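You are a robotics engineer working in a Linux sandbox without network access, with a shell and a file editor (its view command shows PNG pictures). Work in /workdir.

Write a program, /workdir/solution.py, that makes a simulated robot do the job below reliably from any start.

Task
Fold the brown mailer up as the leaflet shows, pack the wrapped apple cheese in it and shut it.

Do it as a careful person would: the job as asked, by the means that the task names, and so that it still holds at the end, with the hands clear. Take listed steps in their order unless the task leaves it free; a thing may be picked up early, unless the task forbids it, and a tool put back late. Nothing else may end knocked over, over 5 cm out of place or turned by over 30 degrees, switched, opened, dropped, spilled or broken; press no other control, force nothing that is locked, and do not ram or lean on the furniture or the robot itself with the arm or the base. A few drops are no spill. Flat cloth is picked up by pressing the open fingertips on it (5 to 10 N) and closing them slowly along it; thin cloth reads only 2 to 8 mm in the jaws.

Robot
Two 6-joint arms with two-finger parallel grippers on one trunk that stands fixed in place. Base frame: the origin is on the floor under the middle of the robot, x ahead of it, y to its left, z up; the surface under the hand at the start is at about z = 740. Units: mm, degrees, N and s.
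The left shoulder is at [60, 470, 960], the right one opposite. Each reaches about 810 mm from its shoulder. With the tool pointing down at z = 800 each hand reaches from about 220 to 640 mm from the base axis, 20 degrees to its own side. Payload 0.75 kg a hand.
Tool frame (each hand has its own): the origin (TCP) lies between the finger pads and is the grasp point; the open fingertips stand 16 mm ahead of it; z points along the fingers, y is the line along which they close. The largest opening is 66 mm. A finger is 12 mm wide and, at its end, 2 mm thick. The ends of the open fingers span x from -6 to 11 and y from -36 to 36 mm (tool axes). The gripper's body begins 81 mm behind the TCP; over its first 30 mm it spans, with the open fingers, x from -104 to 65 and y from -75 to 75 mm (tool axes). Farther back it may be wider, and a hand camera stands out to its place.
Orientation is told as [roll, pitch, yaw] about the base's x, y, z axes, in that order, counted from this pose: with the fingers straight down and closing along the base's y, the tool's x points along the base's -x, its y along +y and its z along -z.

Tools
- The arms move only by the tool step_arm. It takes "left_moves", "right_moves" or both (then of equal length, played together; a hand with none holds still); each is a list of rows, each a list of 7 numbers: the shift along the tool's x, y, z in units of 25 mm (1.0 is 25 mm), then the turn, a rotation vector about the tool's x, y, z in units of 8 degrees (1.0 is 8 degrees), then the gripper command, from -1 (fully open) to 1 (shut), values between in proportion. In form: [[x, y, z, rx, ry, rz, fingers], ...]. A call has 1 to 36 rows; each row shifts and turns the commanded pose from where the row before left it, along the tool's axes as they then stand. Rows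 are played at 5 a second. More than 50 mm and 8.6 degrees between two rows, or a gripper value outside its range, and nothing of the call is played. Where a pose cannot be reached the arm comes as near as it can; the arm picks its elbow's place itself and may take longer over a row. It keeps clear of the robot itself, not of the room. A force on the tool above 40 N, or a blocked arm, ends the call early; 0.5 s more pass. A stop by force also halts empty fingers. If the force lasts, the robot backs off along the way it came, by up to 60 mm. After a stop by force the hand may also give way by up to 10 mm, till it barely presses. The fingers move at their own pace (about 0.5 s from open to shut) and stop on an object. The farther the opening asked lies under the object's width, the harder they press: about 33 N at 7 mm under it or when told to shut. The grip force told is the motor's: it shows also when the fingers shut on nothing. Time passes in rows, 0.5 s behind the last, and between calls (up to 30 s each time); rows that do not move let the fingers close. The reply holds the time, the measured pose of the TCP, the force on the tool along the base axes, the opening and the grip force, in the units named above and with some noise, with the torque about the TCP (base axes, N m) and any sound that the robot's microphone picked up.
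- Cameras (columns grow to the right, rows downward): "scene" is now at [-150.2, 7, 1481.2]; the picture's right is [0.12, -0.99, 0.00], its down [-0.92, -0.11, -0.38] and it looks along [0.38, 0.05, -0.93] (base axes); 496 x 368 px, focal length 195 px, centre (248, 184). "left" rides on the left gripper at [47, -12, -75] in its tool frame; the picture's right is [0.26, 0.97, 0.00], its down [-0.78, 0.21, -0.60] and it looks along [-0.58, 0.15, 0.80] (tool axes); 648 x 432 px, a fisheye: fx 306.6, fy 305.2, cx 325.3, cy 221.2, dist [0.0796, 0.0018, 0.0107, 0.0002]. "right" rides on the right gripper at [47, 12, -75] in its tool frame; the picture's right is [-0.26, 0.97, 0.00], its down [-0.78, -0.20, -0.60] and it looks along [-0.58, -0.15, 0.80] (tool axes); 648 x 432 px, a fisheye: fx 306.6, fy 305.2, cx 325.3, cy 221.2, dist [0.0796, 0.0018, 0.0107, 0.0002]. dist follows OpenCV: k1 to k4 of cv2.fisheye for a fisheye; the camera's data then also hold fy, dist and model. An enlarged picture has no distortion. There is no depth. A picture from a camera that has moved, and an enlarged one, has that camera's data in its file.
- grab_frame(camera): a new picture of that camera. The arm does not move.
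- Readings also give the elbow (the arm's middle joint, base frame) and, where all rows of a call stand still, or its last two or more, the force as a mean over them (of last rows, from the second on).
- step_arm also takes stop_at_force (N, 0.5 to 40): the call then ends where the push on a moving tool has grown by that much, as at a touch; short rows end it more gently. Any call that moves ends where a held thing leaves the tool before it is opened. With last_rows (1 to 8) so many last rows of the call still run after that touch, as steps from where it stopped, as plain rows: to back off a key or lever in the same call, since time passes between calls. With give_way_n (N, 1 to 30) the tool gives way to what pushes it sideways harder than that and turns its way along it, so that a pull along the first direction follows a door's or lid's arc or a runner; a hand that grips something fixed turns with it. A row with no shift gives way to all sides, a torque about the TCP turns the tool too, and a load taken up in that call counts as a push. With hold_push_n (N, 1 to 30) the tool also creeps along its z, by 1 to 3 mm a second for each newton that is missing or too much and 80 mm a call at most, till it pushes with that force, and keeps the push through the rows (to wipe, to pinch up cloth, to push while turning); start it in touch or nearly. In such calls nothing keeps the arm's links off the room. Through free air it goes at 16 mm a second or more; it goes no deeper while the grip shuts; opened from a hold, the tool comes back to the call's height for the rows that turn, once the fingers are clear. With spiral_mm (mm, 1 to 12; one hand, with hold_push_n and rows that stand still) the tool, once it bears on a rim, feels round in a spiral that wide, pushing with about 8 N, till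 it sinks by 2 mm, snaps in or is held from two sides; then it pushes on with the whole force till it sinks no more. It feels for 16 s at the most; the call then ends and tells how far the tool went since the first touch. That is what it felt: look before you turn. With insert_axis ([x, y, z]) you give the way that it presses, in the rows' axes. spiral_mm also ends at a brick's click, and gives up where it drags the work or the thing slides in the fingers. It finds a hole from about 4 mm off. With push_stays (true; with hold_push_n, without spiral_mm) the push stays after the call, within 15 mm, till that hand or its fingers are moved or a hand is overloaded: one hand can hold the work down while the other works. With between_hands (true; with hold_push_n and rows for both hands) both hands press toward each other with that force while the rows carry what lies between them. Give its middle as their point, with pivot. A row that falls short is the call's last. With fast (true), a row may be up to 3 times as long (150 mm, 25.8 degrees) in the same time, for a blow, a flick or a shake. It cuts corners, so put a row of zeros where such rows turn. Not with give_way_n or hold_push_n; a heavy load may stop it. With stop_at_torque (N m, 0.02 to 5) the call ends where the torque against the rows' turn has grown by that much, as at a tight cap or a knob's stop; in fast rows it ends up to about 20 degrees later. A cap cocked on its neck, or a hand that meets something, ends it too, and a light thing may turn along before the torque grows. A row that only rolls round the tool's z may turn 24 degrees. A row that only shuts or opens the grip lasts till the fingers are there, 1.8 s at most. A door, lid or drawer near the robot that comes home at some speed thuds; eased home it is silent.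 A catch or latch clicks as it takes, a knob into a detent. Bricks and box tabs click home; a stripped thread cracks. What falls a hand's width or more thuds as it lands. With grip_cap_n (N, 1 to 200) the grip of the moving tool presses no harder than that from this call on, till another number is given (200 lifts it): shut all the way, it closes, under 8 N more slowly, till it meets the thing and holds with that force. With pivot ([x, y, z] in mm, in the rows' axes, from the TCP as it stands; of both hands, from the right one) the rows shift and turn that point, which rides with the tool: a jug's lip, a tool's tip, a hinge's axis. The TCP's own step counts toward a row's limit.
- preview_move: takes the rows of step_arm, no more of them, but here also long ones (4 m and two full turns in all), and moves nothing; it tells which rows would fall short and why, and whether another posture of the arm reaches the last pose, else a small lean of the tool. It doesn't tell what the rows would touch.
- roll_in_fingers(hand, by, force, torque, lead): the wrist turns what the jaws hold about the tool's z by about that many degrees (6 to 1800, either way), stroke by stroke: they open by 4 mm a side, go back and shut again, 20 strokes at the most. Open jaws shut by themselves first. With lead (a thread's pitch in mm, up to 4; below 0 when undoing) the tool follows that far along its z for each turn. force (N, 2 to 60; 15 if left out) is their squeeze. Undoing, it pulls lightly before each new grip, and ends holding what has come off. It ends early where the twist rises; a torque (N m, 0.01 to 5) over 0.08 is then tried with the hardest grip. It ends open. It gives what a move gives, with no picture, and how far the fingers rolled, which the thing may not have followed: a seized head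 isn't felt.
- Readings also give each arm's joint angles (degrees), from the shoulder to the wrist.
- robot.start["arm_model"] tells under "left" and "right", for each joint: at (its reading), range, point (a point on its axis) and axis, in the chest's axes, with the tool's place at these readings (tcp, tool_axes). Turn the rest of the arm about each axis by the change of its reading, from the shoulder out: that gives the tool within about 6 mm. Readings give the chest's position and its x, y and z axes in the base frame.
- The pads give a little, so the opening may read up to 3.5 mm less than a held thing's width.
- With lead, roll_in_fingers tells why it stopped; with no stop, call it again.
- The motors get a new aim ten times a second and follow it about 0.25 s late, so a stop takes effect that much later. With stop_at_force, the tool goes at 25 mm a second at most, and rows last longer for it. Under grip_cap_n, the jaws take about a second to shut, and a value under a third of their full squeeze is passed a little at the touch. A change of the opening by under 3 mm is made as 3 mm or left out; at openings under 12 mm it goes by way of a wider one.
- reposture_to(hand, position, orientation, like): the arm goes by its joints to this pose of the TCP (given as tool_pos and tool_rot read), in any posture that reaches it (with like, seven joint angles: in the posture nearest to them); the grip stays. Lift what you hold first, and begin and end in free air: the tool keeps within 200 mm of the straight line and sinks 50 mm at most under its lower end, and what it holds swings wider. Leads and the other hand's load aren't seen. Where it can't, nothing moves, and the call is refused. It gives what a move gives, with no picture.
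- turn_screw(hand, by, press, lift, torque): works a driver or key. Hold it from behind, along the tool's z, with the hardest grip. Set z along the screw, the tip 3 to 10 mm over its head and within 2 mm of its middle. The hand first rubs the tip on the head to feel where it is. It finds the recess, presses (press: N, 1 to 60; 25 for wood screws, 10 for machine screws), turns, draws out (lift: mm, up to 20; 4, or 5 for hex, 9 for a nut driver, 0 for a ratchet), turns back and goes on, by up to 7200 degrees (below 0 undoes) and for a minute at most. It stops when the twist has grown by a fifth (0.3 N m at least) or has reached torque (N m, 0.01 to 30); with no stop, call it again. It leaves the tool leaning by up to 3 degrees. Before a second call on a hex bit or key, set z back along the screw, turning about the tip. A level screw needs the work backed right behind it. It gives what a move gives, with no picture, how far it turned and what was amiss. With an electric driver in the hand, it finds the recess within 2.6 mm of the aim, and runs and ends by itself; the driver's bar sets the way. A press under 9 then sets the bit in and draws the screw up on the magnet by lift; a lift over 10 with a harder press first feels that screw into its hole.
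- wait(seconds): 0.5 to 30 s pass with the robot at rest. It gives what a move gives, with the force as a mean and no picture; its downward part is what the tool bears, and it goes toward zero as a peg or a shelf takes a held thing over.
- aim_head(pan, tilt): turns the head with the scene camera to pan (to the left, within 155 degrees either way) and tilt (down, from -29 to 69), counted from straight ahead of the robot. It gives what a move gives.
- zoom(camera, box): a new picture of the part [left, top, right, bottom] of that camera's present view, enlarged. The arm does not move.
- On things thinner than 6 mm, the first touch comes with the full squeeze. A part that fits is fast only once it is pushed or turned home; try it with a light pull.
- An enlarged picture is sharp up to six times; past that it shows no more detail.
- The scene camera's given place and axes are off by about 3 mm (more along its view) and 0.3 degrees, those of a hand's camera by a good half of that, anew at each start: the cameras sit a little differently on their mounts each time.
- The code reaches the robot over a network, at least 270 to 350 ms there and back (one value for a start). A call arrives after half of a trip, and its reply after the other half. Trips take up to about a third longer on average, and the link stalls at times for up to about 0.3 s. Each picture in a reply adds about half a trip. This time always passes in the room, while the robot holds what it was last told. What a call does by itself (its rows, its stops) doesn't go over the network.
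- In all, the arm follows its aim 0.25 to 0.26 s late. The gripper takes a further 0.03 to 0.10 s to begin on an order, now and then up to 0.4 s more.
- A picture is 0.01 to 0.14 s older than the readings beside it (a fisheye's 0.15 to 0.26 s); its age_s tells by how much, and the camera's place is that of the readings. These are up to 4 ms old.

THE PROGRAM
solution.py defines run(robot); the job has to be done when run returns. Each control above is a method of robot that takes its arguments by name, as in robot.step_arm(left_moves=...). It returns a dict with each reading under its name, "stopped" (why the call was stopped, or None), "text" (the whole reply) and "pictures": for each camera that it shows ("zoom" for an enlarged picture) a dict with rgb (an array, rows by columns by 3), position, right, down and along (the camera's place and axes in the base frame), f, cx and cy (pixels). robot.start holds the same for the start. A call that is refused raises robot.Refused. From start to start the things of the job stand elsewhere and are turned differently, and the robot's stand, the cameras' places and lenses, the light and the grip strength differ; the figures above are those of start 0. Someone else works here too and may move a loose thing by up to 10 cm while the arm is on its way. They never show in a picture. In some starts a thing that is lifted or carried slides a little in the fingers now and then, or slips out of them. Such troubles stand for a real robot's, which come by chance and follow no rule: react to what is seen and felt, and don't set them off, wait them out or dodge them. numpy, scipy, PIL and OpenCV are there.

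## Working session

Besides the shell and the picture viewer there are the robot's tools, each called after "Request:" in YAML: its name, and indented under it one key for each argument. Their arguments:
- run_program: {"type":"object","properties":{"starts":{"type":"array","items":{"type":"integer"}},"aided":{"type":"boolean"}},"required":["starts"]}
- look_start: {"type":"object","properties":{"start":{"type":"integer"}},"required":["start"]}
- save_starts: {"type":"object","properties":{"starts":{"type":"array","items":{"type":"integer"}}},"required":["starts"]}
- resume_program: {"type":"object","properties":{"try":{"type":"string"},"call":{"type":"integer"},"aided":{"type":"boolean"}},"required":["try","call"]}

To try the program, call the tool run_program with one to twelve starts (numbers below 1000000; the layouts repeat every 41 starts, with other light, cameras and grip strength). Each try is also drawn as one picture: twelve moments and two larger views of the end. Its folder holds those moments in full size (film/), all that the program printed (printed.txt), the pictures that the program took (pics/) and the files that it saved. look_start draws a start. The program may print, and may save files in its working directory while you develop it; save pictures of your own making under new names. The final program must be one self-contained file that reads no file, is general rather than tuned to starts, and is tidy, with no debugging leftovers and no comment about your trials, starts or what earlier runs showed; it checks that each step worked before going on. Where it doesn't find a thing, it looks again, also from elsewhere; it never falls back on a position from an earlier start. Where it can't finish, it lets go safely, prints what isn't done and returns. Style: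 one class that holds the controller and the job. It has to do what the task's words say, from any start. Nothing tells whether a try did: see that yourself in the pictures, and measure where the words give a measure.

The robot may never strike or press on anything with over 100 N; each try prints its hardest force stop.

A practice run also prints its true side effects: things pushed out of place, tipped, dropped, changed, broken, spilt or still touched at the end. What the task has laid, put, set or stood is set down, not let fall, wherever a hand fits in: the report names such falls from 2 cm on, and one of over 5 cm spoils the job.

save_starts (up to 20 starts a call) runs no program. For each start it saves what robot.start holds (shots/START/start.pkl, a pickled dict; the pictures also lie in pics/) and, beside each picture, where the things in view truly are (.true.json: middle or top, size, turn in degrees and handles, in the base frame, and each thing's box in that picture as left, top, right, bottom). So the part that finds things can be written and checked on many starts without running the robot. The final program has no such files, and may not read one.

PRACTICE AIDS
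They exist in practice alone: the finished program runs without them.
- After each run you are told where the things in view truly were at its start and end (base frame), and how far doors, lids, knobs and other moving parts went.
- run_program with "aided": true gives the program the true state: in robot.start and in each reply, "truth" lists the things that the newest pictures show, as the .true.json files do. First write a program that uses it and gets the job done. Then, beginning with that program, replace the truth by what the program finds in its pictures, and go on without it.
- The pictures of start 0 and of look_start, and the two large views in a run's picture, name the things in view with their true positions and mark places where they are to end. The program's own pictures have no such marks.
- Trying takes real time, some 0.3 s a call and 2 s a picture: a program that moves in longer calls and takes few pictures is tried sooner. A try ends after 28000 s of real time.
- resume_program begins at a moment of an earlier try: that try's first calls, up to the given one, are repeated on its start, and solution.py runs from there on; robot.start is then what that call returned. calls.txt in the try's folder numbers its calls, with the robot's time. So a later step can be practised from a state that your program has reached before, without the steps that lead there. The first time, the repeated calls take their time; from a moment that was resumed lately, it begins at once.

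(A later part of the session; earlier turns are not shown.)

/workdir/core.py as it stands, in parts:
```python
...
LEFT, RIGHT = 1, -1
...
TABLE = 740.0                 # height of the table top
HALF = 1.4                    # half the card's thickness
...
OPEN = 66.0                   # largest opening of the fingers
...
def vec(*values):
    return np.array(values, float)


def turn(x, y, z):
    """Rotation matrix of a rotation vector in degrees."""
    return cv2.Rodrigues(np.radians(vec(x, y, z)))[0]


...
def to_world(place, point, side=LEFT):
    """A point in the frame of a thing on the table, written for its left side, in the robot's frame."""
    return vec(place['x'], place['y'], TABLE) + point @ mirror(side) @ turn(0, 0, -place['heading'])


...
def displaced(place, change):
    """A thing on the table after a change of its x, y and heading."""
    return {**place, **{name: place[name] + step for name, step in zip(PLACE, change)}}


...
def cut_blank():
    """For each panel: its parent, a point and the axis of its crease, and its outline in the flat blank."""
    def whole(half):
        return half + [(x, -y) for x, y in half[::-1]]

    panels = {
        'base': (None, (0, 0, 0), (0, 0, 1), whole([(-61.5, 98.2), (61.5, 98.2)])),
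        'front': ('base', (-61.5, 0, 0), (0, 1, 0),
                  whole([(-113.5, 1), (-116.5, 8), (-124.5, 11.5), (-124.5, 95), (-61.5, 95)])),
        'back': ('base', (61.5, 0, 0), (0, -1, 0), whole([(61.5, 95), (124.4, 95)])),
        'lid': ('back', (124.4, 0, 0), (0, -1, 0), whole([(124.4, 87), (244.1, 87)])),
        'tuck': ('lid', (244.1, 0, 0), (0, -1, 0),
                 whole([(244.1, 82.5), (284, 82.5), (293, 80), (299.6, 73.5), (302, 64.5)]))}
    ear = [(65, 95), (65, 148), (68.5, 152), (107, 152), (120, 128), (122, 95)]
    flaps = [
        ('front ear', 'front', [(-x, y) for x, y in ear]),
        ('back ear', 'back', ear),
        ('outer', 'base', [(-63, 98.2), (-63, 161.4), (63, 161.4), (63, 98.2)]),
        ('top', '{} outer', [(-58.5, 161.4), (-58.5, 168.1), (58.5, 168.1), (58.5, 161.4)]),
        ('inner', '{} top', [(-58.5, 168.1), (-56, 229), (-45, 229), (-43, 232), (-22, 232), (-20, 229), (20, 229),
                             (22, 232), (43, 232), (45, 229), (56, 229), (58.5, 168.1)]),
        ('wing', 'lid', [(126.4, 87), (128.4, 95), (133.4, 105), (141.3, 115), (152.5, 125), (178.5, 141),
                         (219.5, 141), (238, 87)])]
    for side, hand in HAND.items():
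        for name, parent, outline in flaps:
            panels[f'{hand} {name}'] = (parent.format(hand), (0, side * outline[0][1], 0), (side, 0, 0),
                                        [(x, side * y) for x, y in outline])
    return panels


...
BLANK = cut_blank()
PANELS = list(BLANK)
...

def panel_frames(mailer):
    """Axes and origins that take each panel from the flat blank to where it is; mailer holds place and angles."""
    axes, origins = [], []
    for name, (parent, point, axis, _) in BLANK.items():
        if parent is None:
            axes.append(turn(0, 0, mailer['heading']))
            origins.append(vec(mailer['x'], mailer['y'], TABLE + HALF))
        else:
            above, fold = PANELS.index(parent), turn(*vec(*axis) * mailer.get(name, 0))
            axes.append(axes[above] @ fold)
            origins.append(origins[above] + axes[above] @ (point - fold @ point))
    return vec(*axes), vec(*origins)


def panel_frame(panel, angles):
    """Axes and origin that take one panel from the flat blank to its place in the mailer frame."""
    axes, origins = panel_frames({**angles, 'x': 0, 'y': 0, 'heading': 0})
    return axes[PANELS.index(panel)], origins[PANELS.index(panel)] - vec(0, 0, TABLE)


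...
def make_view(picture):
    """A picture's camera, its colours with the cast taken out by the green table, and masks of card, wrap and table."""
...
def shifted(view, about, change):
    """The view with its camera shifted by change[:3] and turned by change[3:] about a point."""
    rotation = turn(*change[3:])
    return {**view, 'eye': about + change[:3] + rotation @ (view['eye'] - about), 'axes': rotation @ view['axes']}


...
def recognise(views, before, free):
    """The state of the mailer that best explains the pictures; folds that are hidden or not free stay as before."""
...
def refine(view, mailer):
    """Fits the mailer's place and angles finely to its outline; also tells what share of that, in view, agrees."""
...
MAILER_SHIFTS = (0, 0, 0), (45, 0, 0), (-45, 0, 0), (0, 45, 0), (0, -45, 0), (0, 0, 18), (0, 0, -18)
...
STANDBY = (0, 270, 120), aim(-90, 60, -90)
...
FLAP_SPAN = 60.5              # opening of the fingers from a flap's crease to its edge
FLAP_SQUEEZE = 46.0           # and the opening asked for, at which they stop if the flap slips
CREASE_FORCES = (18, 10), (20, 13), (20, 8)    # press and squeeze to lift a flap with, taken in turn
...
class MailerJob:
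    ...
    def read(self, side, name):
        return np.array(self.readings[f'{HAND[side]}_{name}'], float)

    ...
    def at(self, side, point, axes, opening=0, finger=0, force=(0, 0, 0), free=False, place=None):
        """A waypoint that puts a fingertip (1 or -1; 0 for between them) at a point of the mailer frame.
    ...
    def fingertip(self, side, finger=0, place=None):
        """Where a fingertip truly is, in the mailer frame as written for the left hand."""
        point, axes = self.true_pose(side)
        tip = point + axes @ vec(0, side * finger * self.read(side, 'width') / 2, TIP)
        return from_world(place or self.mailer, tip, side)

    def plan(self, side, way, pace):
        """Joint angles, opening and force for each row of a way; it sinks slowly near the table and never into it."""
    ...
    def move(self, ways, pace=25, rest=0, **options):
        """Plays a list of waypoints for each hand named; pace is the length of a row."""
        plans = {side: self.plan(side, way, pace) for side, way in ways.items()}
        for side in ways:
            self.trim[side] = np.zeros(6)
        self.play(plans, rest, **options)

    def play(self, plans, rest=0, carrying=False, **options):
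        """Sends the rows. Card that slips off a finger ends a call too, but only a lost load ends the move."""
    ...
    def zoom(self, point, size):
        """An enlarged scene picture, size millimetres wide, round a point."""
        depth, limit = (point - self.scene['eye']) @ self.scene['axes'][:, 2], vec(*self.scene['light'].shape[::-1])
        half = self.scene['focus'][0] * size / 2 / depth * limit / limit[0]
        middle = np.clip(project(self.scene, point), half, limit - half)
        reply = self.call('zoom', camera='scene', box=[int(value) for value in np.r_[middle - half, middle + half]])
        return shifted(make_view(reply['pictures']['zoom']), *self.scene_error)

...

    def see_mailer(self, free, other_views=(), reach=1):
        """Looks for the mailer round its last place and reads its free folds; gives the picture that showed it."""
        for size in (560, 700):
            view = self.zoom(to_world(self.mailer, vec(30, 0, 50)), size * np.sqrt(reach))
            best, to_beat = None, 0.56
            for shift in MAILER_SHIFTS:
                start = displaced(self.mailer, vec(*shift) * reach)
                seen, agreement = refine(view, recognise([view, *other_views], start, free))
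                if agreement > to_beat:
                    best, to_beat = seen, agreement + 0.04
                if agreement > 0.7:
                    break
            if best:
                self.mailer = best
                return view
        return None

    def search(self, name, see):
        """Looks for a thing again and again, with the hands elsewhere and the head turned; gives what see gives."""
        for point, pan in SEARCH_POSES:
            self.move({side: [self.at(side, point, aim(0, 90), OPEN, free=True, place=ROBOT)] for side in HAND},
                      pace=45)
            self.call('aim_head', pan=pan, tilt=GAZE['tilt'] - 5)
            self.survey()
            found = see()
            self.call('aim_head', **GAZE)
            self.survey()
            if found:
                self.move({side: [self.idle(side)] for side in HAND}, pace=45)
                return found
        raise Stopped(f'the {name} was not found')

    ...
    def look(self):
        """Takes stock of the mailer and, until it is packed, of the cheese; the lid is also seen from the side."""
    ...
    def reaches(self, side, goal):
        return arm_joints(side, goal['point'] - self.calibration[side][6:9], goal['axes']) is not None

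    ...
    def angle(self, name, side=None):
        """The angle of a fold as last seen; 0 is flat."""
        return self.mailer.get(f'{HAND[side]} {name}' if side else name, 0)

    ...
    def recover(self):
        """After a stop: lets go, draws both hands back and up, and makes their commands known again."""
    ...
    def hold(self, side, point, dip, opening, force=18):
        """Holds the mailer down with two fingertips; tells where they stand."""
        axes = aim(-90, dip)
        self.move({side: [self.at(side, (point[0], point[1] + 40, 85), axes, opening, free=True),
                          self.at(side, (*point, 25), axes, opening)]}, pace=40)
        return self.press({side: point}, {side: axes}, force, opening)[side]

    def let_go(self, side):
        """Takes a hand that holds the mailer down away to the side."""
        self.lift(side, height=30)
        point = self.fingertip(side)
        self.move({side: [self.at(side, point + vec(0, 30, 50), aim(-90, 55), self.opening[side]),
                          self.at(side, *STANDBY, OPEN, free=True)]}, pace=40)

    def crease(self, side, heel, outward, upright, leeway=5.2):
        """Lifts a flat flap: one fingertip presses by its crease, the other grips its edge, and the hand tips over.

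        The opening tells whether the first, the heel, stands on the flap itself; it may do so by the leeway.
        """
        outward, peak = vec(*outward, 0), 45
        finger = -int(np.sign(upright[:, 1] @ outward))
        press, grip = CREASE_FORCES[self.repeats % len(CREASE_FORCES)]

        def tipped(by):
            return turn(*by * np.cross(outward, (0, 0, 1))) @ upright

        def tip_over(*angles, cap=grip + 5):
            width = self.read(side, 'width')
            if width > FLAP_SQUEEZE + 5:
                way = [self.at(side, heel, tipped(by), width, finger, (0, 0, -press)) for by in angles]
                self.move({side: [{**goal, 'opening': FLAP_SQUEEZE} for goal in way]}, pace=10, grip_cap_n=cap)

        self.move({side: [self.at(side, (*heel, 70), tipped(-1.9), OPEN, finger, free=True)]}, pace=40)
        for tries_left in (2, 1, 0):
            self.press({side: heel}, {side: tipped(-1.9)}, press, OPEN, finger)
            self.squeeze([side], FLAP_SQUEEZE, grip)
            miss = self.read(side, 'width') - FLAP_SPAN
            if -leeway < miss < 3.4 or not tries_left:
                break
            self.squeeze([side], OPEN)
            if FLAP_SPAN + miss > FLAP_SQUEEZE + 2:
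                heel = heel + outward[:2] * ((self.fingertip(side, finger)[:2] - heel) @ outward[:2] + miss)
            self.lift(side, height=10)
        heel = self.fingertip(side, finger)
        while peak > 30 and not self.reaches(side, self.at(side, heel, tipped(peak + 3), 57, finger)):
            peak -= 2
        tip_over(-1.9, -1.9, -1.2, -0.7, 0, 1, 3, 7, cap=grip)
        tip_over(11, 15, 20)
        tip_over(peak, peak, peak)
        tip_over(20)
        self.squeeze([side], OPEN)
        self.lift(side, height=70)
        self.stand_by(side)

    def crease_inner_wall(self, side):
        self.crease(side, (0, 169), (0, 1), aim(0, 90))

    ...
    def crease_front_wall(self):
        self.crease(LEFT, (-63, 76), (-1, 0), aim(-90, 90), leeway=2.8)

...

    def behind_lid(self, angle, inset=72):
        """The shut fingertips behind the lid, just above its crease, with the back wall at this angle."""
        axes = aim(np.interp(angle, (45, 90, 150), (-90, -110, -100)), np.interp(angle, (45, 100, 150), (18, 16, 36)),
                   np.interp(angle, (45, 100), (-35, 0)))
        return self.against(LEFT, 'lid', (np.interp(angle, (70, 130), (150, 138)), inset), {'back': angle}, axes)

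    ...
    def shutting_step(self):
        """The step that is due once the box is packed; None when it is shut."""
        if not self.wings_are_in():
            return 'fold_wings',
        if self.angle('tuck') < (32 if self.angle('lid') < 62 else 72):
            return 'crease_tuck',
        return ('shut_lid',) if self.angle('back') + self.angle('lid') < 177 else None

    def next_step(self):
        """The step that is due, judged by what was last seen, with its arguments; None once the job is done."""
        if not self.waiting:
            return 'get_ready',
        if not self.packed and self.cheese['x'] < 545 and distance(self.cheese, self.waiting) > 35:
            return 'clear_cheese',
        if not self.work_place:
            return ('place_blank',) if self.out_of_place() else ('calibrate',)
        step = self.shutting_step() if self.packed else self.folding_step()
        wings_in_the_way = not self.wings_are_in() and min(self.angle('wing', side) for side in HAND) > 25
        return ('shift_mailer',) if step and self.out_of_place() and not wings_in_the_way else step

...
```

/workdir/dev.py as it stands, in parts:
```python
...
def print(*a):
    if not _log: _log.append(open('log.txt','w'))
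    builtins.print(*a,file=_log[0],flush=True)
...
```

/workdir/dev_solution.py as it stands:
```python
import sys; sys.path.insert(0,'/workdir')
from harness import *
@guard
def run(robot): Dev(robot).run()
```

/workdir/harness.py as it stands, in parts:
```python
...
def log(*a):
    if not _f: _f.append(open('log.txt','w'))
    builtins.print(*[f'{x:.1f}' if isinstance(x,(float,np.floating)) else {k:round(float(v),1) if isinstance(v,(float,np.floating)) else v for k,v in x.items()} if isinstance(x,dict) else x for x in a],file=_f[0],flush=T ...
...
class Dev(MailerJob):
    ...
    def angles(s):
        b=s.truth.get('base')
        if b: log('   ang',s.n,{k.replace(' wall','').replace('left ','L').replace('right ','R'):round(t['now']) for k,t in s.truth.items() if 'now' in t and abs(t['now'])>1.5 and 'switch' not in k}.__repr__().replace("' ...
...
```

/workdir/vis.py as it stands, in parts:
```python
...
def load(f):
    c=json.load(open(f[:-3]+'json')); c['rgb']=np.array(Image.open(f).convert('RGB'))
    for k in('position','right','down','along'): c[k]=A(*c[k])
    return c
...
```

View /workdir/runs/085_start30/film.png

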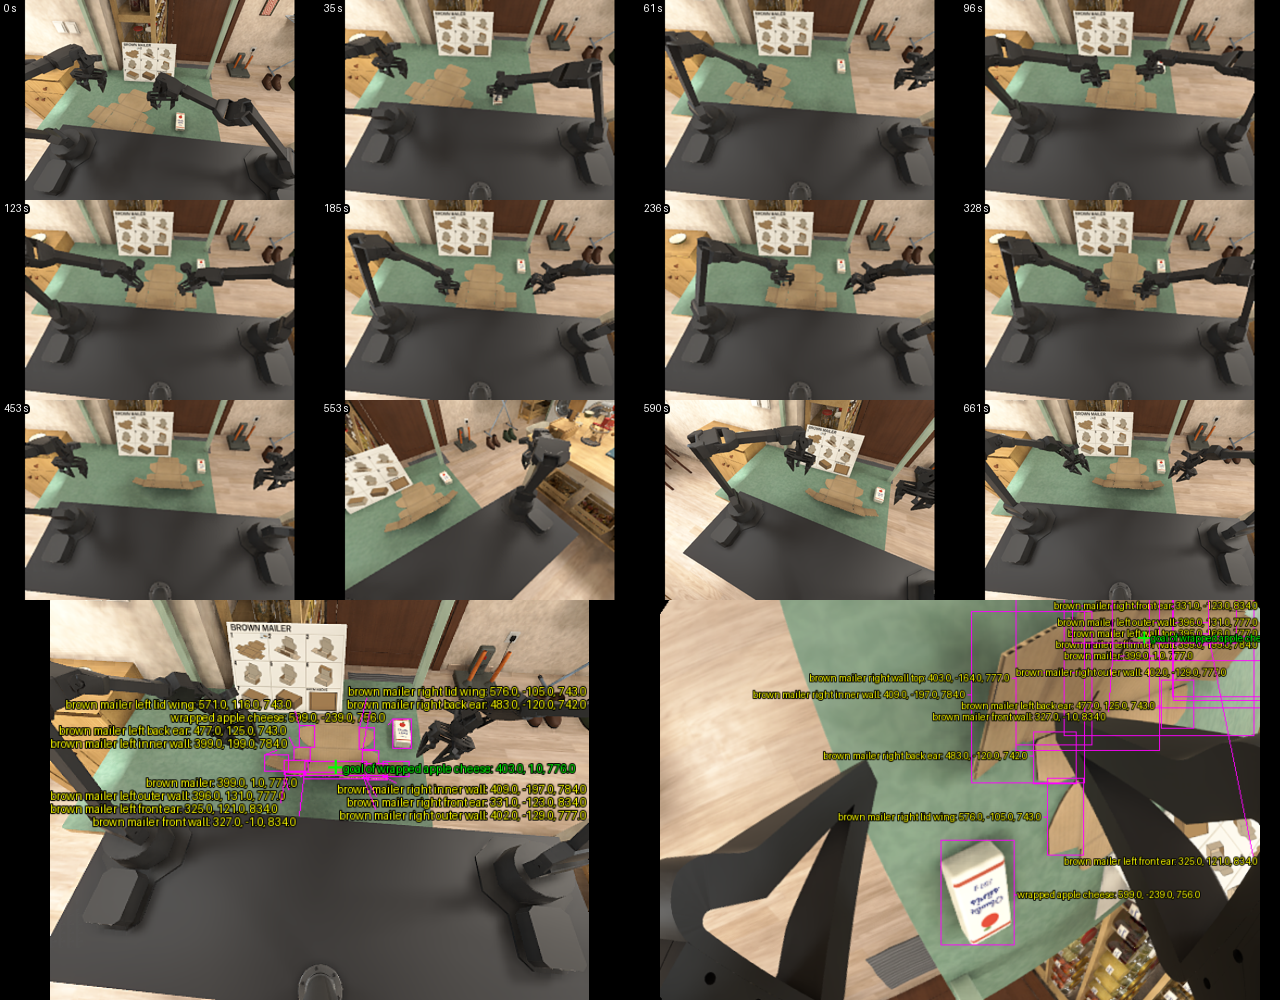

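```bash
cd /workdir && cat > solution.py <<'EOF'
import sys; sys.path.insert(0,'/workdir')
from harness import *
class X(Dev):
    def probe(s,name):
        s.call('zoom',camera='scene',box=[170,60,340,187]); b=s.truth['base']
        log('   PROBE',name,s.truth['front wall']['now'],s.truth['back wall']['now'],b['centre'],b['tilt'])
    def squeeze(s,*a,**k): super().squeeze(*a,**k); s.probe('squeeze')
    def lift(s,*a,**k):
        for _ in range(3): super().lift(*a,height=k['height']/3); s.probe('lift')
    def stand_by(s,side):
        steps=s.plan(side,[s.at(side,*STANDBY,OPEN,free=True)],45)
        for i in range(0,len(steps),3): s.play({side:steps[i:i+3]}); s.probe(f'standby{i}')
    def call(s,tool,**a):
        if 'grip_cap_n' in a and 10<a['grip_cap_n']<100: a['grip_cap_n']=9
        return super().call(tool,**a)
@guard
def run(robot):
    d=X(robot,'077_start30'); d.crease_front_wall()
EOF
```

```text
(no output)
```

Request:
resume_program:
  try: "077_start30"
  call: 193
  aided: true

```text
start 30: the program ran to its end; ended at 399 s after 31 calls; force stops 0; side effects: none; picture: runs/086_start30/film.png
truly, at the start (base frame, mm): brown mailer middle [279.0, 319.0, 741.0], turned -107.0 degrees; wrapped apple cheese middle [320.0, -70.0, 756.0], turned -90.0 degrees; brown mailer inside top [283.0, 318.0, 743.0], turned -107.0 degrees; brown mailer right inner wall middle [221.0, 129.0, 741.0], turned to 0.0 degrees (shut 90.0, open 0.0); brown mailer right wall top middle [231.0, 162.0, 741.0], turned to 0.0 degrees (shut 90.0, open 0.0); brown mailer right back ear middle [331.0, 176.0, 741.0], turned to 0.0 degrees (shut 90.0, open 0.0); brown mailer right outer wall middle [241.0, 195.0, 741.0], turned to 0.0 degrees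 (shut 90.0, open 0.0); brown mailer right lid wing middle [424.0, 160.0, 741.0], turned to 0.0 degrees (shut 90.0, open 0.0); brown mailer right front ear middle [156.0, 229.0, 741.0], turned to -0.0 degrees (shut 90.0, open 0.0); brown mailer left outer wall middle [317.0, 444.0, 741.0], turned to 0.0 degrees (shut 90.0, open 0.0); brown mailer front wall middle [190.0, 347.0, 741.0], turned to 0.0 degrees (shut 90.0, open 0.0); brown mailer left front ear middle [227.0, 463.0, 741.0], turned to -0.0 degrees (shut 90.0, open 0.0); brown mailer left wall top middle [327.0, 477.0, 741.0], turned to 0.0 degrees (shut 90.0, open 0.0); brown mailer back wall middle [368.0, 292.0, 741.0], turned to -0.0 degrees (shut 90.0, open 0.0); brown mailer left back ear middle [403.0, 410.0, 741.0], turned to 0.0 degrees (shut 90.0, open 0.0); brown mailer left inner wall middle [337.0, 510.0, 741.0], turned to 0.0 degrees (shut 90.0, open 0.0)
truly, at the end (base frame, mm): brown mailer middle [404.0, 2.0, 742.0], turned -90.0 degrees; wrapped apple cheese middle [599.0, -239.0, 756.0], turned -90.0 degrees; brown mailer inside top [408.0, 2.0, 743.0], turned -90.0 degrees; brown mailer left inner wall middle [404.0, 200.0, 751.0], turned to 16.3 degrees (shut 90.0, open 0.0); brown mailer right inner wall middle [403.0, -196.0, 750.0], turned to 16.2 degrees (shut 90.0, open 0.0); brown mailer left wall top middle [404.0, 167.0, 742.0], turned to 0.2 degrees (shut 90.0, open 0.0); brown mailer right wall top middle [403.0, -163.0, 742.0], turned to 0.2 degrees (shut 90.0, open 0.0); brown mailer left outer wall middle [404.0, 132.0, 742.0], turned to 0.3 degrees (shut 90.0, open 0.0); brown mailer right outer wall middle [404.0, -128.0, 742.0], turned to 0.0 degrees (shut 90.0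, open 0.0); brown mailer left back ear middle [488.0, 124.0, 761.0], turned to 2.4 degrees (shut 90.0, open 0.0); brown mailer left front ear middle [314.0, 125.0, 752.0], turned to 0.0 degrees (shut 90.0, open 0.0); brown mailer right back ear middle [488.0, -120.0, 761.0], turned to 0.0 degrees (shut 90.0, open 0.0); brown mailer right front ear middle [314.0, -120.0, 752.0], turned to 0.2 degrees (shut 90.0, open 0.0); brown mailer left lid wing middle [562.0, 112.0, 819.0], turned to 0.1 degrees (shut 90.0, open 0.0); brown mailer right lid wing middle [561.0, -109.0, 819.0], turned to 0.1 degrees (shut 90.0, open 0.0); brown mailer back wall middle [490.0, 2.0, 762.0], turned to 39.2 degrees (shut 90.0, open 0.0)
truly, parts that move: brown mailer right inner wall turns from 90 (shut) to 0 (open) degrees: 0 at the start, 0 to 16.2 on the way, 16.2 at the end; brown mailer right wall top turns from 90 (shut) to 0 (open) degrees: 0 at the start, 0 to 0.2 on the way, 0.2 at the end; brown mailer right back ear turns from 90 (shut) to 0 (open) degrees: 0 at the start, 0 to 0 on the way, 0 at the end; brown mailer right outer wall turns from 90 (shut) to 0 (open) degrees: 0 at the start, 0 to 0 on the way, 0 at the end; brown mailer right lid wing turns from 90 (shut) to 0 (open) degrees: 0 at the start, 0 to 0.1 on the way, 0.1 at the end; brown mailer right front ear turns from 90 (shut) to 0 (open) degrees: -0 at the start, -0 to 0.2 on the way, 0.2 at the end; brown mailer left outer wall turns from 90 (shut) to 0 (open) degrees: 0 at the start, 0 to 0.4 on the way, 0.3 at the end; brown mailer front wall turns from 90 (shut) to 0 (open) degrees: 0 at the start, 0 to 47.9 on the way, 20.8 at the end
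```

```bash
cd /workdir && cat runs/086*/log.txt | cut -c1-170 | head -34
```

```text
resumed at call 193 354.5 354.5
199 l tip [-60.2  74.2   4. ] err [ 2.9 -2.   1.1] F [-6.5  8.3 13.4] w 65.7 [-125.8   73.7    1.6] go
200 l tip [-92.8  74.2   1.9] err [ 0.3 -0.  -1. ] F [-6.8  6.8 25.6] w 65.3 pressed
201 l tip [-60.6  74.3   3.1] err [ 0.8 -0.2 -1. ] F [-6.9  8.1 25.4] w 63.7 [-124.2   73.9    0.8] squeeze 46.0 9.3
   PROBE squeeze 0.2 39.2 [402.0, 3.0, 742.0] 0
203 l tip [-60.3  73.7   3.6] err [ 0.4 -0.9  0.5] F [-8.1  8.2 26. ] w 63.4 [-123.2   73.3   11.2] tip_over
204 l tip [-59.7  73.8   3.8] err [ 1.1 -0.7  0.5] F [-8.6  8.9 25.2] w 62.7 [-118.7   73.5   25. ] tip_over
205 l tip [-60.2  73.9   4.2] err [ 0.9 -0.5  0.6] F [-8.9  9.9 24.4] w 61.1 [-103.4   73.8   47.4] tip_over
206 l tip [-63.1  73.5   4.5] err [-1.8 -0.8  1.1] F [ 1.7 -3.1 16.3] w 59.4 [-118.9   73.7   24.7] tip_over
207 l tip [-60.8  72.1   4.7] err [-2.5 -2.2  2.5] F [ 1.9 -1.3 -0.9] w 66.0 [-122.8   72.2   27.3] squeeze 66.0 0.2
   PROBE squeeze 20.8 39.2 [404.0, 2.0, 742.0] 0
   PROBE lift 20.8 39.2 [404.0, 2.0, 742.0] 0
   PROBE lift 20.8 39.2 [404.0, 2.0, 742.0] 0
   PROBE lift 20.8 39.2 [404.0, 2.0, 742.0] 0
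   PROBE standby0 20.8 39.2 [404.0, 2.0, 742.0] 0
   PROBE standby3 20.8 39.2 [404.0, 2.0, 742.0] 0
   PROBE standby6 20.8 39.2 [404.0, 2.0, 742.0] 0
   PROBE standby9 20.8 39.2 [404.0, 2.0, 742.0] 0
   PROBE standby12 20.8 39.2 [404.0, 2.0, 742.0] 0
```

```bash
cd /workdir && sed -i "s/a\['grip_cap_n'\]=9/a['grip_cap_n']=3/" solution.py
```

```text
(no output)
```

Request:
resume_program:
  try: "077_start30"
  call: 193
  aided: true

```text
start 30: the program ran to its end; ended at 444 s after 64 calls; force stops 0; side effects: none; picture: runs/087_start30/film.png
truly, at the start (base frame, mm): brown mailer middle [279.0, 319.0, 741.0], turned -107.0 degrees; wrapped apple cheese middle [320.0, -70.0, 756.0], turned -90.0 degrees; brown mailer inside top [283.0, 318.0, 743.0], turned -107.0 degrees; brown mailer right inner wall middle [221.0, 129.0, 741.0], turned to 0.0 degrees (shut 90.0, open 0.0); brown mailer right wall top middle [231.0, 162.0, 741.0], turned to 0.0 degrees (shut 90.0, open 0.0); brown mailer right back ear middle [331.0, 176.0, 741.0], turned to 0.0 degrees (shut 90.0, open 0.0); brown mailer right outer wall middle [241.0, 195.0, 741.0], turned to 0.0 degrees (shut 90.0, open 0.0); brown mailer right lid wing middle [424.0, 160.0, 741.0], turned to 0.0 degrees (shut 90.0, open 0.0); brown mailer right front ear middle [156.0, 229.0, 741.0], turned to -0.0 degrees (shut 90.0, open 0.0); brown mailer left outer wall middle [317.0, 444.0, 741.0], turned to 0.0 degrees (shut 90.0, open 0.0); brown mailer front wall middle [190.0, 347.0, 741.0], turned to 0.0 degrees (shut 90.0, open 0.0); brown mailer left front ear middle [227.0, 463.0, 741.0], turned to -0.0 degrees (shut 90.0, open 0.0); brown mailer left wall top middle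 [327.0, 477.0, 741.0], turned to 0.0 degrees (shut 90.0, open 0.0); brown mailer back wall middle [368.0, 292.0, 741.0], turned to -0.0 degrees (shut 90.0, open 0.0); brown mailer left back ear middle [403.0, 410.0, 741.0], turned to 0.0 degrees (shut 90.0, open 0.0); brown mailer left inner wall middle [337.0, 510.0, 741.0], turned to 0.0 degrees (shut 90.0, open 0.0)
truly, at the end (base frame, mm): brown mailer middle [408.0, 1.0, 742.0], turned -90.0 degrees; wrapped apple cheese middle [599.0, -239.0, 756.0], turned -90.0 degrees; brown mailer inside top [412.0, 1.0, 743.0], turned -90.0 degrees; brown mailer left inner wall middle [408.0, 199.0, 750.0], turned to 16.4 degrees (shut 90.0, open 0.0); brown mailer right inner wall middle [409.0, -197.0, 750.0], turned to 16.2 degrees (shut 90.0, open 0.0); brown mailer left wall top middle [408.0, 166.0, 742.0], turned to 0.2 degrees (shut 90.0, open 0.0); brown mailer right wall top middle [409.0, -164.0, 742.0], turned to 0.2 degrees (shut 90.0, open 0.0); brown mailer left outer wall middle [408.0, 131.0, 742.0], turned to 0.0 degrees (shut 90.0, open 0.0); brown mailer right outer wall middle [409.0, -129.0, 742.0], turned to 0.1 degrees (shut 90.0, open 0.0); brown mailer left back ear middle [493.0, 124.0, 761.0], turned to 2.3 degrees (shut 90.0, open 0.0); brown mailer left front ear middle [318.0, 123.0, 752.0], turned to 0.0 degrees (shut 90.0, open 0.0); brown mailer right back ear middle [494.0, -121.0, 760.0], turned to 0.0 degrees (shut 90.0, open 0.0); brown mailer right front ear middle [319.0, -122.0, 752.0], turned to 0.2 degrees (shut 90.0, open 0.0); brown mailer left lid wing middle [567.0, 112.0, 818.0], turned to 0.1 degrees (shut 90.0, open 0.0); brown mailer right lid wing middle [568.0, -109.0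, 818.0], turned to 0.1 degrees (shut 90.0, open 0.0); brown mailer back wall middle [495.0, 1.0, 761.0], turned to 38.3 degrees (shut 90.0, open 0.0)
truly, parts that move: brown mailer right inner wall turns from 90 (shut) to 0 (open) degrees: 0 at the start, 0 to 16.2 on the way, 16.2 at the end; brown mailer right wall top turns from 90 (shut) to 0 (open) degrees: 0 at the start, 0 to 0.2 on the way, 0.2 at the end; brown mailer right back ear turns from 90 (shut) to 0 (open) degrees: 0 at the start, 0 to 0 on the way, 0 at the end; brown mailer right outer wall turns from 90 (shut) to 0 (open) degrees: 0 at the start, 0 to 0.1 on the way, 0.1 at the end; brown mailer right lid wing turns from 90 (shut) to 0 (open) degrees: 0 at the start, 0 to 0.1 on the way, 0.1 at the end; brown mailer right front ear turns from 90 (shut) to 0 (open) degrees: -0 at the start, -0 to 0.2 on the way, 0.2 at the end; brown mailer left outer wall turns from 90 (shut) to 0 (open) degrees: 0 at the start, 0 to 0 on the way, 0 at the end; brown mailer front wall turns from 90 (shut) to 0 (open) degrees: 0 at the start, 0 to 44.6 on the way, 19.6 at the end
```

```bash
cd /workdir && cat runs/087*/log.txt | cut -c1-170 | head -34
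```

```text
resumed at call 193 354.5 354.5
199 l tip [-60.1  75.    3.3] err [ 3.  -1.2  0.3] F [-3.9  4.2 12.5] w 65.7 [-125.7   74.6    0.7] go
201 l tip [-92.5  74.8   2.4] err [ 0.5 -0.3  0.1] F [-7.2  9.  26.4] w 65.3 pressed
202 l tip [-59.3  74.6   3.5] err [ 1.8 -0.7  0.1] F [-6.6  8.9 25.4] w 64.0 [-123.2   74.2    1.2] squeeze 46.0 9.9
   PROBE squeeze 0.3 39.2 [402.0, 3.0, 742.0] 0
204 l tip [-60.3  74.8   3.7] err [-0.1 -0.6  0.5] F [-0.6  1.1 -0.1] w 66.0 [-126.2   74.3    1.7] squeeze 66.0 0.1
   PROBE squeeze 0.5 39.1 [405.0, 2.0, 741.0] 0
   PROBE lift 0.5 38.2 [406.0, 2.0, 742.0] 0
   PROBE lift 0.5 38.2 [406.0, 2.0, 742.0] 0
   PROBE lift 0.5 38.2 [406.0, 2.0, 742.0] 0
216 l tip [-65.4  76.7   3.6] err [-1.6  0.8  0.8] F [-4.5  8.3 17.8] w 65.7 [-131.1   77.1    1.3] go
217 l tip [-98.3  76.8   2.1] err [ 0.1  0.1 -0.4] F [-2.   3.1 26.4] w 66.0 pressed
218 l tip [-65.9  76.7   3.4] err [ 5.   0.2 -0.4] F [ 0.6  3.  23.2] w 54.8 [-120.7   77.     0.9] squeeze 46.0 10.3
   PROBE squeeze 0.0 38.2 [405.0, 2.0, 742.0] 0
220 l tip [-65.   76.5   3.3] err [ 0.5 -0.  -0.4] F [-1.4  3.1 26.4] w 65.7 [-130.7   76.9    0.9] squeeze 66.0 0.1
   PROBE squeeze 0.0 38.2 [406.0, 2.0, 742.0] 0
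   PROBE lift 0.0 38.3 [406.0, 1.0, 741.0] 0
   PROBE lift 0.0 38.3 [406.0, 1.0, 741.0] 0
   PROBE lift 0.0 38.3 [406.0, 1.0, 741.0] 0
232 l tip [-58.1  73.8   3.4] err [ 1.4 -2.3  0.6] F [-5.1  7.  11.7] w 65.7 [-123.8   73.6    1.2] go
233 l tip [-90.1  74.    2.3] err [ 1.   0.1 -0.1] F [-6.6  8.7 26.7] w 65.3 pressed
234 l tip [-57.4  73.6   2.9] err [ 2.7 -0.4 -0.5] F [-7.2  9.6 26.8] w 62.0 [-119.4   73.2    0.8] squeeze 46.0 9.2
   PROBE squeeze 0.0 38.3 [407.0, 1.0, 742.0] 0
236 l tip [-57.1  73.2   3.3] err [ 0.4 -0.7  0.2] F [-8.4  9.  25.5] w 61.7 [-118.4   72.9   10.5] tip_over
237 l tip [-57.4  73.    3.6] err [ 0.1 -0.9  0.6] F [-9.   9.6 26.8] w 61.4 [-115.2   72.7   24.5] tip_over
238 l tip [-56.4  72.7   4.1] err [ 1.1 -1.1  1.1] F [-9.1  9.6 27.4] w 61.1 [-101.2   72.6   45.7] tip_over
239 l tip [-57.3  72.7   3.6] err [-0.1 -1.   0.7] F [ 2.4 -3.9 14.9] w 61.4 [-115.1   72.5   24.4] tip_over
240 l tip [-56.7  72.4   4.1] err [-1.5 -1.3  1.9] F [-1.4  1.5  1.5] w 65.7 [-118.5   72.4   26.3] squeeze 66.0 0.0
   PROBE squeeze 19.6 38.3 [408.0, 1.0, 741.0] 0
   PROBE lift 19.6 38.3 [408.0, 1.0, 742.0] 0
   PROBE lift 19.6 38.3 [408.0, 1.0, 742.0] 0
   PROBE lift 19.6 38.3 [408.0, 1.0, 742.0] 0
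   PROBE standby0 19.6 38.3 [408.0, 1.0, 742.0] 0
   PROBE standby3 19.6 38.3 [408.0, 1.0, 742.0] 0
```

```bash
cd /workdir && python3 - <<'EOF'
s=open('core.py').read()
old=s[s.index("    def crease(self, side, heel"):s.index("    def crease_inner_wall(self, side):")]
new='''    def crease(self, side, heel, outward, upright, leeway=5.2):
        """Lifts a flat flap: one fingertip presses by its crease, the other grips its edge, and the hand tips over.

        The opening tells how far the first, the heel, stands on the flap itself; it may do so by the leeway.
        """
        outward, peak = vec(*outward, 0), 45
        finger = -int(np.sign(upright[:, 1] @ outward))
        press, grip = CREASE_FORCES[self.repeats % len(CREASE_FORCES)]

        def tipped(by):
            return turn(*by * np.cross(outward, (0, 0, 1))) @ upright

        def tip_over(*angles):
            width = self.read(side, 'width')
            way = [self.at(side, heel, tipped(by), width, finger, (0, 0, -press)) for by in angles]
            self.move({side: [{**goal, 'opening': FLAP_SQUEEZE} for goal in way]}, pace=10)

        self.move({side: [self.at(side, (*heel, 70), tipped(-1.9), OPEN, finger, free=True)]}, pace=40)
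        for tries_left in (2, 1, 0):
            self.press({side: heel}, {side: tipped(-1.9)}, press, OPEN, finger)
            self.squeeze([side], FLAP_SQUEEZE, grip)
            miss = self.read(side, 'width') - FLAP_SPAN
            if -leeway < miss < 3.7 or not tries_left:
                break
            self.squeeze([side], OPEN)
            if FLAP_SPAN + miss > FLAP_SQUEEZE + 2:
                heel = heel + outward[:2] * ((self.fingertip(side, finger)[:2] - heel) @ outward[:2] + miss)
            self.lift(side, height=10)
        heel = self.fingertip(side, finger)
        tip_over(-1.9, -1.9, -1.2, -0.7, 0, 1, 3, 7)
        if self.read(side, 'width') > FLAP_SQUEEZE + 5:
            while peak > 30 and not self.reaches(side, self.at(side, heel, tipped(peak + 3), 57, finger)):
                peak -= 2
            tip_over(20, peak, peak, peak)
            if self.read(side, 'width') > FLAP_SQUEEZE + 5:
                tip_over(20)
        self.squeeze([side], OPEN)
        self.lift(side, height=70)
        self.stand_by(side)

'''
s=s.replace(old,new)
s=s.replace("""        'base': (None, (0, 0, 0), (0, 0, 1), whole""","""        'base': (None, (61.5, 0, 0), (0, 1, 0), whole""")
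old=s[s.index("def panel_frames(mailer):"):s.index("def panel_frame(panel, angles):")]
new='''def panel_frames(mailer):
    """Axes and origins that take each panel from the flat blank to where it is; mailer holds place and angles."""
    frames = {None: (turn(0, 0, mailer['heading']), vec(mailer['x'], mailer['y'], TABLE + HALF))}
    for name, (parent, point, axis, _) in BLANK.items():
        (axes, origin), fold = frames[parent], turn(*vec(*axis) * mailer.get(name, 0))
        frames[name] = axes @ fold, origin + axes @ (point - fold @ point)
    return [vec(*values) for values in zip(*map(frames.get, PANELS))]


'''
s=s.replace(old,new)
old=s[s.index("    def see_mailer(self"):s.index("    def search(self")]
new='''    def guesses(self, reach):
        """States to look for: near the last place and, while the back wall is half up, rocked over onto the lid."""
        level = {name: value for name, value in self.mailer.items() if name != 'base'}
        for shift in MAILER_SHIFTS:
            start = displaced(level, vec(*shift) * reach)
            yield start
            if self.attempts['raise_back_wall',] and self.angle('back') < 55:
                yield {**start, **dict.fromkeys(('base', 'back'), max(self.angle('back') - 2, 34))}

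    def see_mailer(self, free, other_views=(), reach=1):
        """Looks for the mailer round its last place and reads its free folds; gives the picture that showed it."""
        for size in (560, 700):
            view = self.zoom(to_world(self.mailer, vec(30, 0, 50)), size * np.sqrt(reach))
            best, to_beat = None, 0.56
            for start in self.guesses(reach):
                seen, agreement = refine(view, recognise([view, *other_views], start, free))
                if agreement > to_beat:
                    best, to_beat = seen, agreement + 0.04
                if agreement > 0.7:
                    break
            if best:
                self.mailer = best
                return view
        return None

'''
s=s.replace(old,new)
s=s.replace('''    def behind_lid(self, angle, inset=72):''','''    def press_base_down(self):
        """Brings a blank that has rocked over onto its lid back onto its base."""
        self.hold(RIGHT, (-8, 125), 58, 0, 8)
        self.let_go(RIGHT)

    def behind_lid(self, angle, inset=72):''')
s=s.replace('''        step = self.shutting_step() if self.packed''','''        if self.angle('base'):
            return 'press_base_down',
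        step = self.shutting_step() if self.packed''')
open('core.py','w').write(s)
EOF
ls runs/085_start30/*.pkl runs/078_start32/look26*; cat > rk.py <<'EOF'
import sys,pickle,time,numpy as np
from core import *
for f in sys.argv[1:]:
    pic,err,prev,m,free,others=pickle.load(open(f,'rb'))
    view=shifted(make_view(pic),*err)
    print(f,{k:round(float(v)) for k,v in m.items() if abs(v)>3})
    for start in (prev,{**prev,**dict.fromkeys(('base','back'),max(prev['back']-2,34))}):
        t=time.time(); seen,a=refine(view,recognise([view],start,free))
        print('  ',round(a,2),round(time.time()-t,1),{k:round(float(v)) for k,v in seen.items() if abs(v)>3})
EOF
export OMP_NUM_THREADS=1; python3 rk.py runs/085_start30/look2*.pkl runs/078_start32/look261.pkl runs/078_start32/look219.pkl runs/084_start32/look227.pkl
```

```text
runs/078_start32/look261.pkl
runs/078_start32/look266.pkl
runs/085_start30/look211.pkl
runs/085_start30/look216.pkl
runs/085_start30/look223.pkl
runs/085_start30/look230.pkl
runs/085_start30/look211.pkl {'x': 399, 'right inner': 16, 'front': 12, 'back': 35, 'left inner': 16}
   0.5 12.3 {'front': 108, 'back': 84, 'lid': 30, 'tuck': 4, 'left back ear': -43, 'left outer': 4, 'left inner': 17, 'left wing': 35, 'right back ear': -51, 'right outer': 4, 'right inner': 21, 'right wing': 67, 'x': 448}
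   0.72 9.3 {'back': 40, 'left inner': 16, 'right inner': 12, 'x': 390, 'base': 38}
runs/085_start30/look216.pkl {'x': 399, 'right inner': 16, 'front': 12, 'back': 35, 'left inner': 16}
   0.49 8.5 {'front': 112, 'back': 109, 'left back ear': -58, 'left inner': 18, 'left wing': 90, 'right back ear': -33, 'right inner': 12, 'x': 446, 'y': 14}
   0.76 6.7 {'back': 41, 'lid': -3, 'left inner': 11, 'right inner': 12, 'x': 389, 'base': 38}
runs/085_start30/look223.pkl {'x': 399, 'right inner': 16, 'front': 12, 'back': 35, 'left inner': 16}
   0.5 6.5 {'front': 108, 'back': 109, 'left back ear': -49, 'left inner': 13, 'left wing': 74, 'right back ear': -41, 'right inner': 12, 'x': 448}
   0.75 6.7 {'back': 42, 'lid': -5, 'left inner': 12, 'right inner': 12, 'x': 388, 'base': 38}
runs/085_start30/look230.pkl {'x': 399, 'right inner': 16, 'front': 12, 'back': 35, 'left inner': 16}
   0.48 7.2 {'front': 110, 'back': 108, 'left back ear': -45, 'left outer': 3, 'left inner': 13, 'right back ear': -49, 'right inner': 12, 'right wing': 82, 'x': 448}
   0.76 6.7 {'back': 40, 'left inner': 11, 'right inner': 12, 'x': 390, 'base': 38}
runs/078_start32/look261.pkl {'x': 375, 'y': 10, 'right inner': 19, 'front': 4, 'left inner': 19, 'back': 35}
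   0.5 8.4 {'front': 60, 'back': 106, 'lid': -3, 'left back ear': 18, 'left outer': 15, 'left inner': 19, 'right back ear': 32, 'right outer': 18, 'right inner': 19, 'right wing': 86, 'x': 410, 'y': 4}
   0.71 6.4 {'back': 43, 'lid': -5, 'left back ear': 16, 'left inner': 18, 'left wing': 4, 'right back ear': 23, 'right inner': 20, 'right wing': 9, 'x': 359, 'y': 9, 'base': 37}
runs/078_start32/look219.pkl {'x': 380, 'y': 10, 'right inner': 19, 'left inner': 19, 'back': 38}
   0.94 5.2 {'back': 41, 'lid': -4, 'left inner': 18, 'right inner': 19, 'x': 382, 'y': 8}
   0.05 6.1 {'back': 86, 'left front ear': -28, 'left outer': 5, 'left inner': 50, 'left wing': 61, 'right front ear': -4, 'right outer': 5, 'right inner': 59, 'right wing': 62, 'x': 309, 'y': 6, 'base': 38}
runs/084_start32/look227.pkl {'x': 388, 'y': 5, 'right inner': 19, 'front': 5, 'left inner': 19, 'back': 39}
   0.93 5.2 {'front': 5, 'back': 41, 'lid': -4, 'left inner': 18, 'right inner': 18, 'x': 391, 'y': 4}
   0.06 5.9 {'back': 88, 'left front ear': -6, 'left inner': 46, 'left wing': 62, 'right front ear': -28, 'right inner': 46, 'right wing': 61, 'x': 320, 'y': 5, 'base': 38}
```

```bash
cd /workdir && python3 - <<'EOF'
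s=open('core.py').read()
s=s.replace("yield {**start, **dict.fromkeys(('base', 'back'), max(self.angle('back') - 2, 34))}","yield {**start, 'base': 36, 'back': 36}")
open('core.py','w').write(s)
EOF
sed -n '203,213p' runs/085_start30/calls.txt | cut -c1-120; wc -l runs/085_start30/calls.txt; cat > solution.py <<'EOF'
import sys; sys.path.insert(0,'/workdir')
from harness import *
@guard
def run(robot):
    robot.start['time_s']=354.5
    d=Dev(robot,'077_start30'); d.until='overbend_front_wall'; d.attempts['crease_front_wall',]=1
    d.call('wait',seconds=0.5); d.recover(); d.look(); d.run()
EOF
```

```text
203 378.1 s step_arm
204 379.1 s reposture_to
205 380.1 s reposture_to
206 381.1 s step_arm
207 383.8 s step_arm
208 386.0 s step_arm
209 389.6 s step_arm
210 389.9 s zoom
211 420.4 s zoom
212 452.5 s step_arm
213 454.1 s aim_head
237 runs/085_start30/calls.txt
```

Request:
resume_program:
  try: "085_start30"
  call: 209
  aided: true

```text
start 30: the program ran to its end; ended at 561 s after 71 calls; force stops 0; side effects: none; picture: runs/088_start30/film.png
truly, at the start (base frame, mm): brown mailer middle [279.0, 319.0, 741.0], turned -107.0 degrees; wrapped apple cheese middle [320.0, -70.0, 756.0], turned -90.0 degrees; brown mailer inside top [283.0, 318.0, 743.0], turned -107.0 degrees; brown mailer right inner wall middle [221.0, 129.0, 741.0], turned to 0.0 degrees (shut 90.0, open 0.0); brown mailer right wall top middle [231.0, 162.0, 741.0], turned to 0.0 degrees (shut 90.0, open 0.0); brown mailer right back ear middle [331.0, 176.0, 741.0], turned to 0.0 degrees (shut 90.0, open 0.0); brown mailer right outer wall middle [241.0, 195.0, 741.0], turned to 0.0 degrees (shut 90.0, open 0.0); brown mailer right lid wing middle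 [424.0, 160.0, 741.0], turned to 0.0 degrees (shut 90.0, open 0.0); brown mailer right front ear middle [156.0, 229.0, 741.0], turned to -0.0 degrees (shut 90.0, open 0.0); brown mailer left outer wall middle [317.0, 444.0, 741.0], turned to 0.0 degrees (shut 90.0, open 0.0); brown mailer front wall middle [190.0, 347.0, 741.0], turned to 0.0 degrees (shut 90.0, open 0.0); brown mailer left front ear middle [227.0, 463.0, 741.0], turned to -0.0 degrees (shut 90.0, open 0.0); brown mailer left wall top middle [327.0, 477.0, 741.0], turned to 0.0 degrees (shut 90.0, open 0.0); brown mailer back wall middle [368.0, 292.0, 741.0], turned to -0.0 degrees (shut 90.0, open 0.0); brown mailer left back ear middle [403.0, 410.0, 741.0], turned to 0.0 degrees (shut 90.0, open 0.0); brown mailer left inner wall middle [337.0, 510.0, 741.0], turned to 0.0 degrees (shut 90.0, open 0.0)
truly, at the end (base frame, mm): brown mailer middle [407.0, 3.0, 742.0], turned -89.0 degrees; wrapped apple cheese middle [599.0, -239.0, 756.0], turned -90.0 degrees; brown mailer inside top [411.0, 3.0, 743.0], turned -89.0 degrees; brown mailer left inner wall middle [404.0, 201.0, 750.0], turned to 16.4 degrees (shut 90.0, open 0.0); brown mailer right inner wall middle [410.0, -195.0, 750.0], turned to 16.3 degrees (shut 90.0, open 0.0); brown mailer left wall top middle [404.0, 168.0, 742.0], turned to 0.1 degrees (shut 90.0, open 0.0); brown mailer right wall top middle [409.0, -162.0, 742.0], turned to 0.2 degrees (shut 90.0, open 0.0); brown mailer left outer wall middle [405.0, 133.0, 742.0], turned to 0.0 degrees (shut 90.0, open 0.0); brown mailer left front ear middle [329.0, 119.0, 773.0], turned to -36.8 degrees (shut 90.0, open 0.0); brown mailer right outer wall middle [409.0, -127.0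, 742.0], turned to 0.0 degrees (shut 90.0, open 0.0); brown mailer right front ear middle [332.0, -115.0, 773.0], turned to -38.9 degrees (shut 90.0, open 0.0); brown mailer left back ear middle [490.0, 127.0, 760.0], turned to 2.1 degrees (shut 90.0, open 0.0); brown mailer right back ear middle [494.0, -118.0, 760.0], turned to -0.0 degrees (shut 90.0, open 0.0); brown mailer left lid wing middle [566.0, 116.0, 815.0], turned to 0.1 degrees (shut 90.0, open 0.0); brown mailer right lid wing middle [570.0, -105.0, 815.0], turned to 0.1 degrees (shut 90.0, open 0.0); brown mailer front wall middle [348.0, 2.0, 773.0], turned to 94.6 degrees (shut 90.0, open 0.0)
truly, parts that move: brown mailer right inner wall turns from 90 (shut) to 0 (open) degrees: 0 at the start, 0 to 16.3 on the way, 16.3 at the end; brown mailer right wall top turns from 90 (shut) to 0 (open) degrees: 0 at the start, 0 to 0.2 on the way, 0.2 at the end; brown mailer right back ear turns from 90 (shut) to 0 (open) degrees: 0 at the start, 0 to 0 on the way, -0 at the end; brown mailer right outer wall turns from 90 (shut) to 0 (open) degrees: 0 at the start, -0.1 to 0.3 on the way, 0 at the end; brown mailer right lid wing turns from 90 (shut) to 0 (open) degrees: 0 at the start, 0 to 0.1 on the way, 0.1 at the end; brown mailer right front ear turns from 90 (shut) to 0 (open) degrees: -0 at the start, -68.7 to 0.2 on the way, -38.9 at the end; brown mailer left outer wall turns from 90 (shut) to 0 (open) degrees: 0 at the start, 0 to 0.3 on the way, 0 at the end; brown mailer front wall turns from 90 (shut) to 0 (open) degrees: 0 at the start, 0 to 158 on the way, 94.6 at the end
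```

```bash
cd /workdir && cat runs/088*/log.txt | cut -c1-170 | grep -v " go$" | head -40
```

```text
resumed at call 193 354.5 354.5
  seen mailer 51.1
   ang 206 {Rinner: 16, front: 12, back: 35, Lback ear: 2, Linner: 16} [399.0, 1.0, 777.0] 1.0 34
   MISREAD 206 {'x': '399>391', 'base': '0>35'}
>> press_base_down
213 r tip [ -9.6 125.4   5.1] err [ 0.3  0.8 -0.5] F [-0.5 -1.4 13. ] w 0.0 pressed
   ang 216 {Rinner: 16, front: 12, back: 36, Lback ear: 2, Linner: 16} [388.0, 1.0, 742.0] 1.0 0
== press_base_down: call 219 t 453.7 387.9 0.5 1.3
>> shift_mailer
223 l tip [ -1.6 133.1   4.8] err [ 0.4  0.4 -0. ] F [-0.2  0.7 18.1] w 0.0 pressed
228 r tip [ -2.  133.7   2. ] err [0.3 0.2 0. ] F [-0.4 -0.8 20.5] w 0.0 pressed
229 l tip [ 16.2 131.4   4.9] err [-0.5 -0.3  0.3] F [-10.2   5.3  13.6] w 0.0 [ 16.2 131.4   4.9] slide
229 r tip [ 13.9 135.5   2. ] err [ 3.8 -0.7  0. ] F [-9.7 -3.1 13.9] w 0.0 [ 13.9 135.5   2. ] slide
   ang 232 {Rinner: 16, front: 12, back: 37, Lback ear: 2, Linner: 16} [404.0, 0.0, 742.0] 1.0 0
== shift_mailer: call 235 t 486.4 404.3 -0.6 1.1
>> overbend_front_wall
240 r tip [40.6 -5.6  6.1] err [-0.2  0.4 -0.8] F [-4.7 -4.6 24.8] w 22.1 pressed
245 l tip [-122.    67.6    5.8] err [ 1.4 -0.2 -0.3] F [-8.3  7.   4.4] w 66.0 [-56.1  71.3   5.6] overbend_front_wall
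246 l tip [-113.8   66.9   28.6] err [-2.8 -1.5 -1.2] F [-5.7  0.  -6.6] w 66.0 [-47.8  69.7  28.4] swing
247 l tip [-79.1  65.7  54.9] err [ 7.7 -1.7  7.1] F [-6.3  0.4 -1.7] w 66.0 [-13.2  69.7  55.7] swing
248 l tip [-49.3  69.   56.9] err [10.   2.2  3.7] F [-9.4  2.9  2.3] w 66.0 [16.5 74.  57.7] swing
249 l tip [-27.6  70.8  47.8] err [8.9 3.6 0.8] F [-9.   1.4  3.8] w 66.0 [38.3 75.3 48.5] swing
250 l tip [-20.   70.4  41.3] err [6.6 2.9 1.1] F [-10.1   4.6   7.8] w 66.0 [45.9 74.5 41.7] swing
251 l tip [-16.6  70.7  37.5] err [5.7 3.2 1.6] F [-11.    6.   11.9] w 66.0 [49.3 74.7 37.7] swing
252 l tip [-14.1  70.7  34. ] err [4.4 3.1 2.9] F [-9.8  7.4 15.3] w 66.0 [51.8 74.7 34. ] swing
253 l tip [-11.6  70.   30.8] err [3.7 2.2 4.9] F [-12.1  10.6  18.2] w 66.0 [54.3 73.7 30.5] swing
255 l tip [-69.3  69.6  50.1] err [ 0.1  1.9 -2.9] F [ 6.8 -5.3 -4.4] w 66.0 [-3.4 73.7 49.9] swing
   ang 261 {Rinner: 16, Rfront ear: -39, front: 95, Lfront ear: -37, back: 37, Lback ear: 2, Linner: 16} [407.0, 3.0, 742.0] 1.0 0
== overbend_front_wall: call 264 t 560.5 407.2 2.0 1.0
```

```bash
cd /workdir && cp dev_solution.py solution.py && cp core.py core_v5.py && awk 'length>120' core.py; export OMP_NUM_THREADS=1; python3 dr.py 304 {} 400 2>&1 | tail -5
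```

```text
pack_cheese () 92 rows q5min [49. 36.] |q4,q6|max [40. 73.] r.rail/lid 2@54-62
fold_wings () 85 rows q5min [39. 39.] |q4,q6|max [ 92. 145.] 
crease_tuck () 55 rows q5min [52. 49.] |q4,q6|max [120. 115.] 
shut_lid () 113 rows q5min [41. 36.] |q4,q6|max [144.  91.] 
The mailer is folded and shut, with the cheese in it.
```

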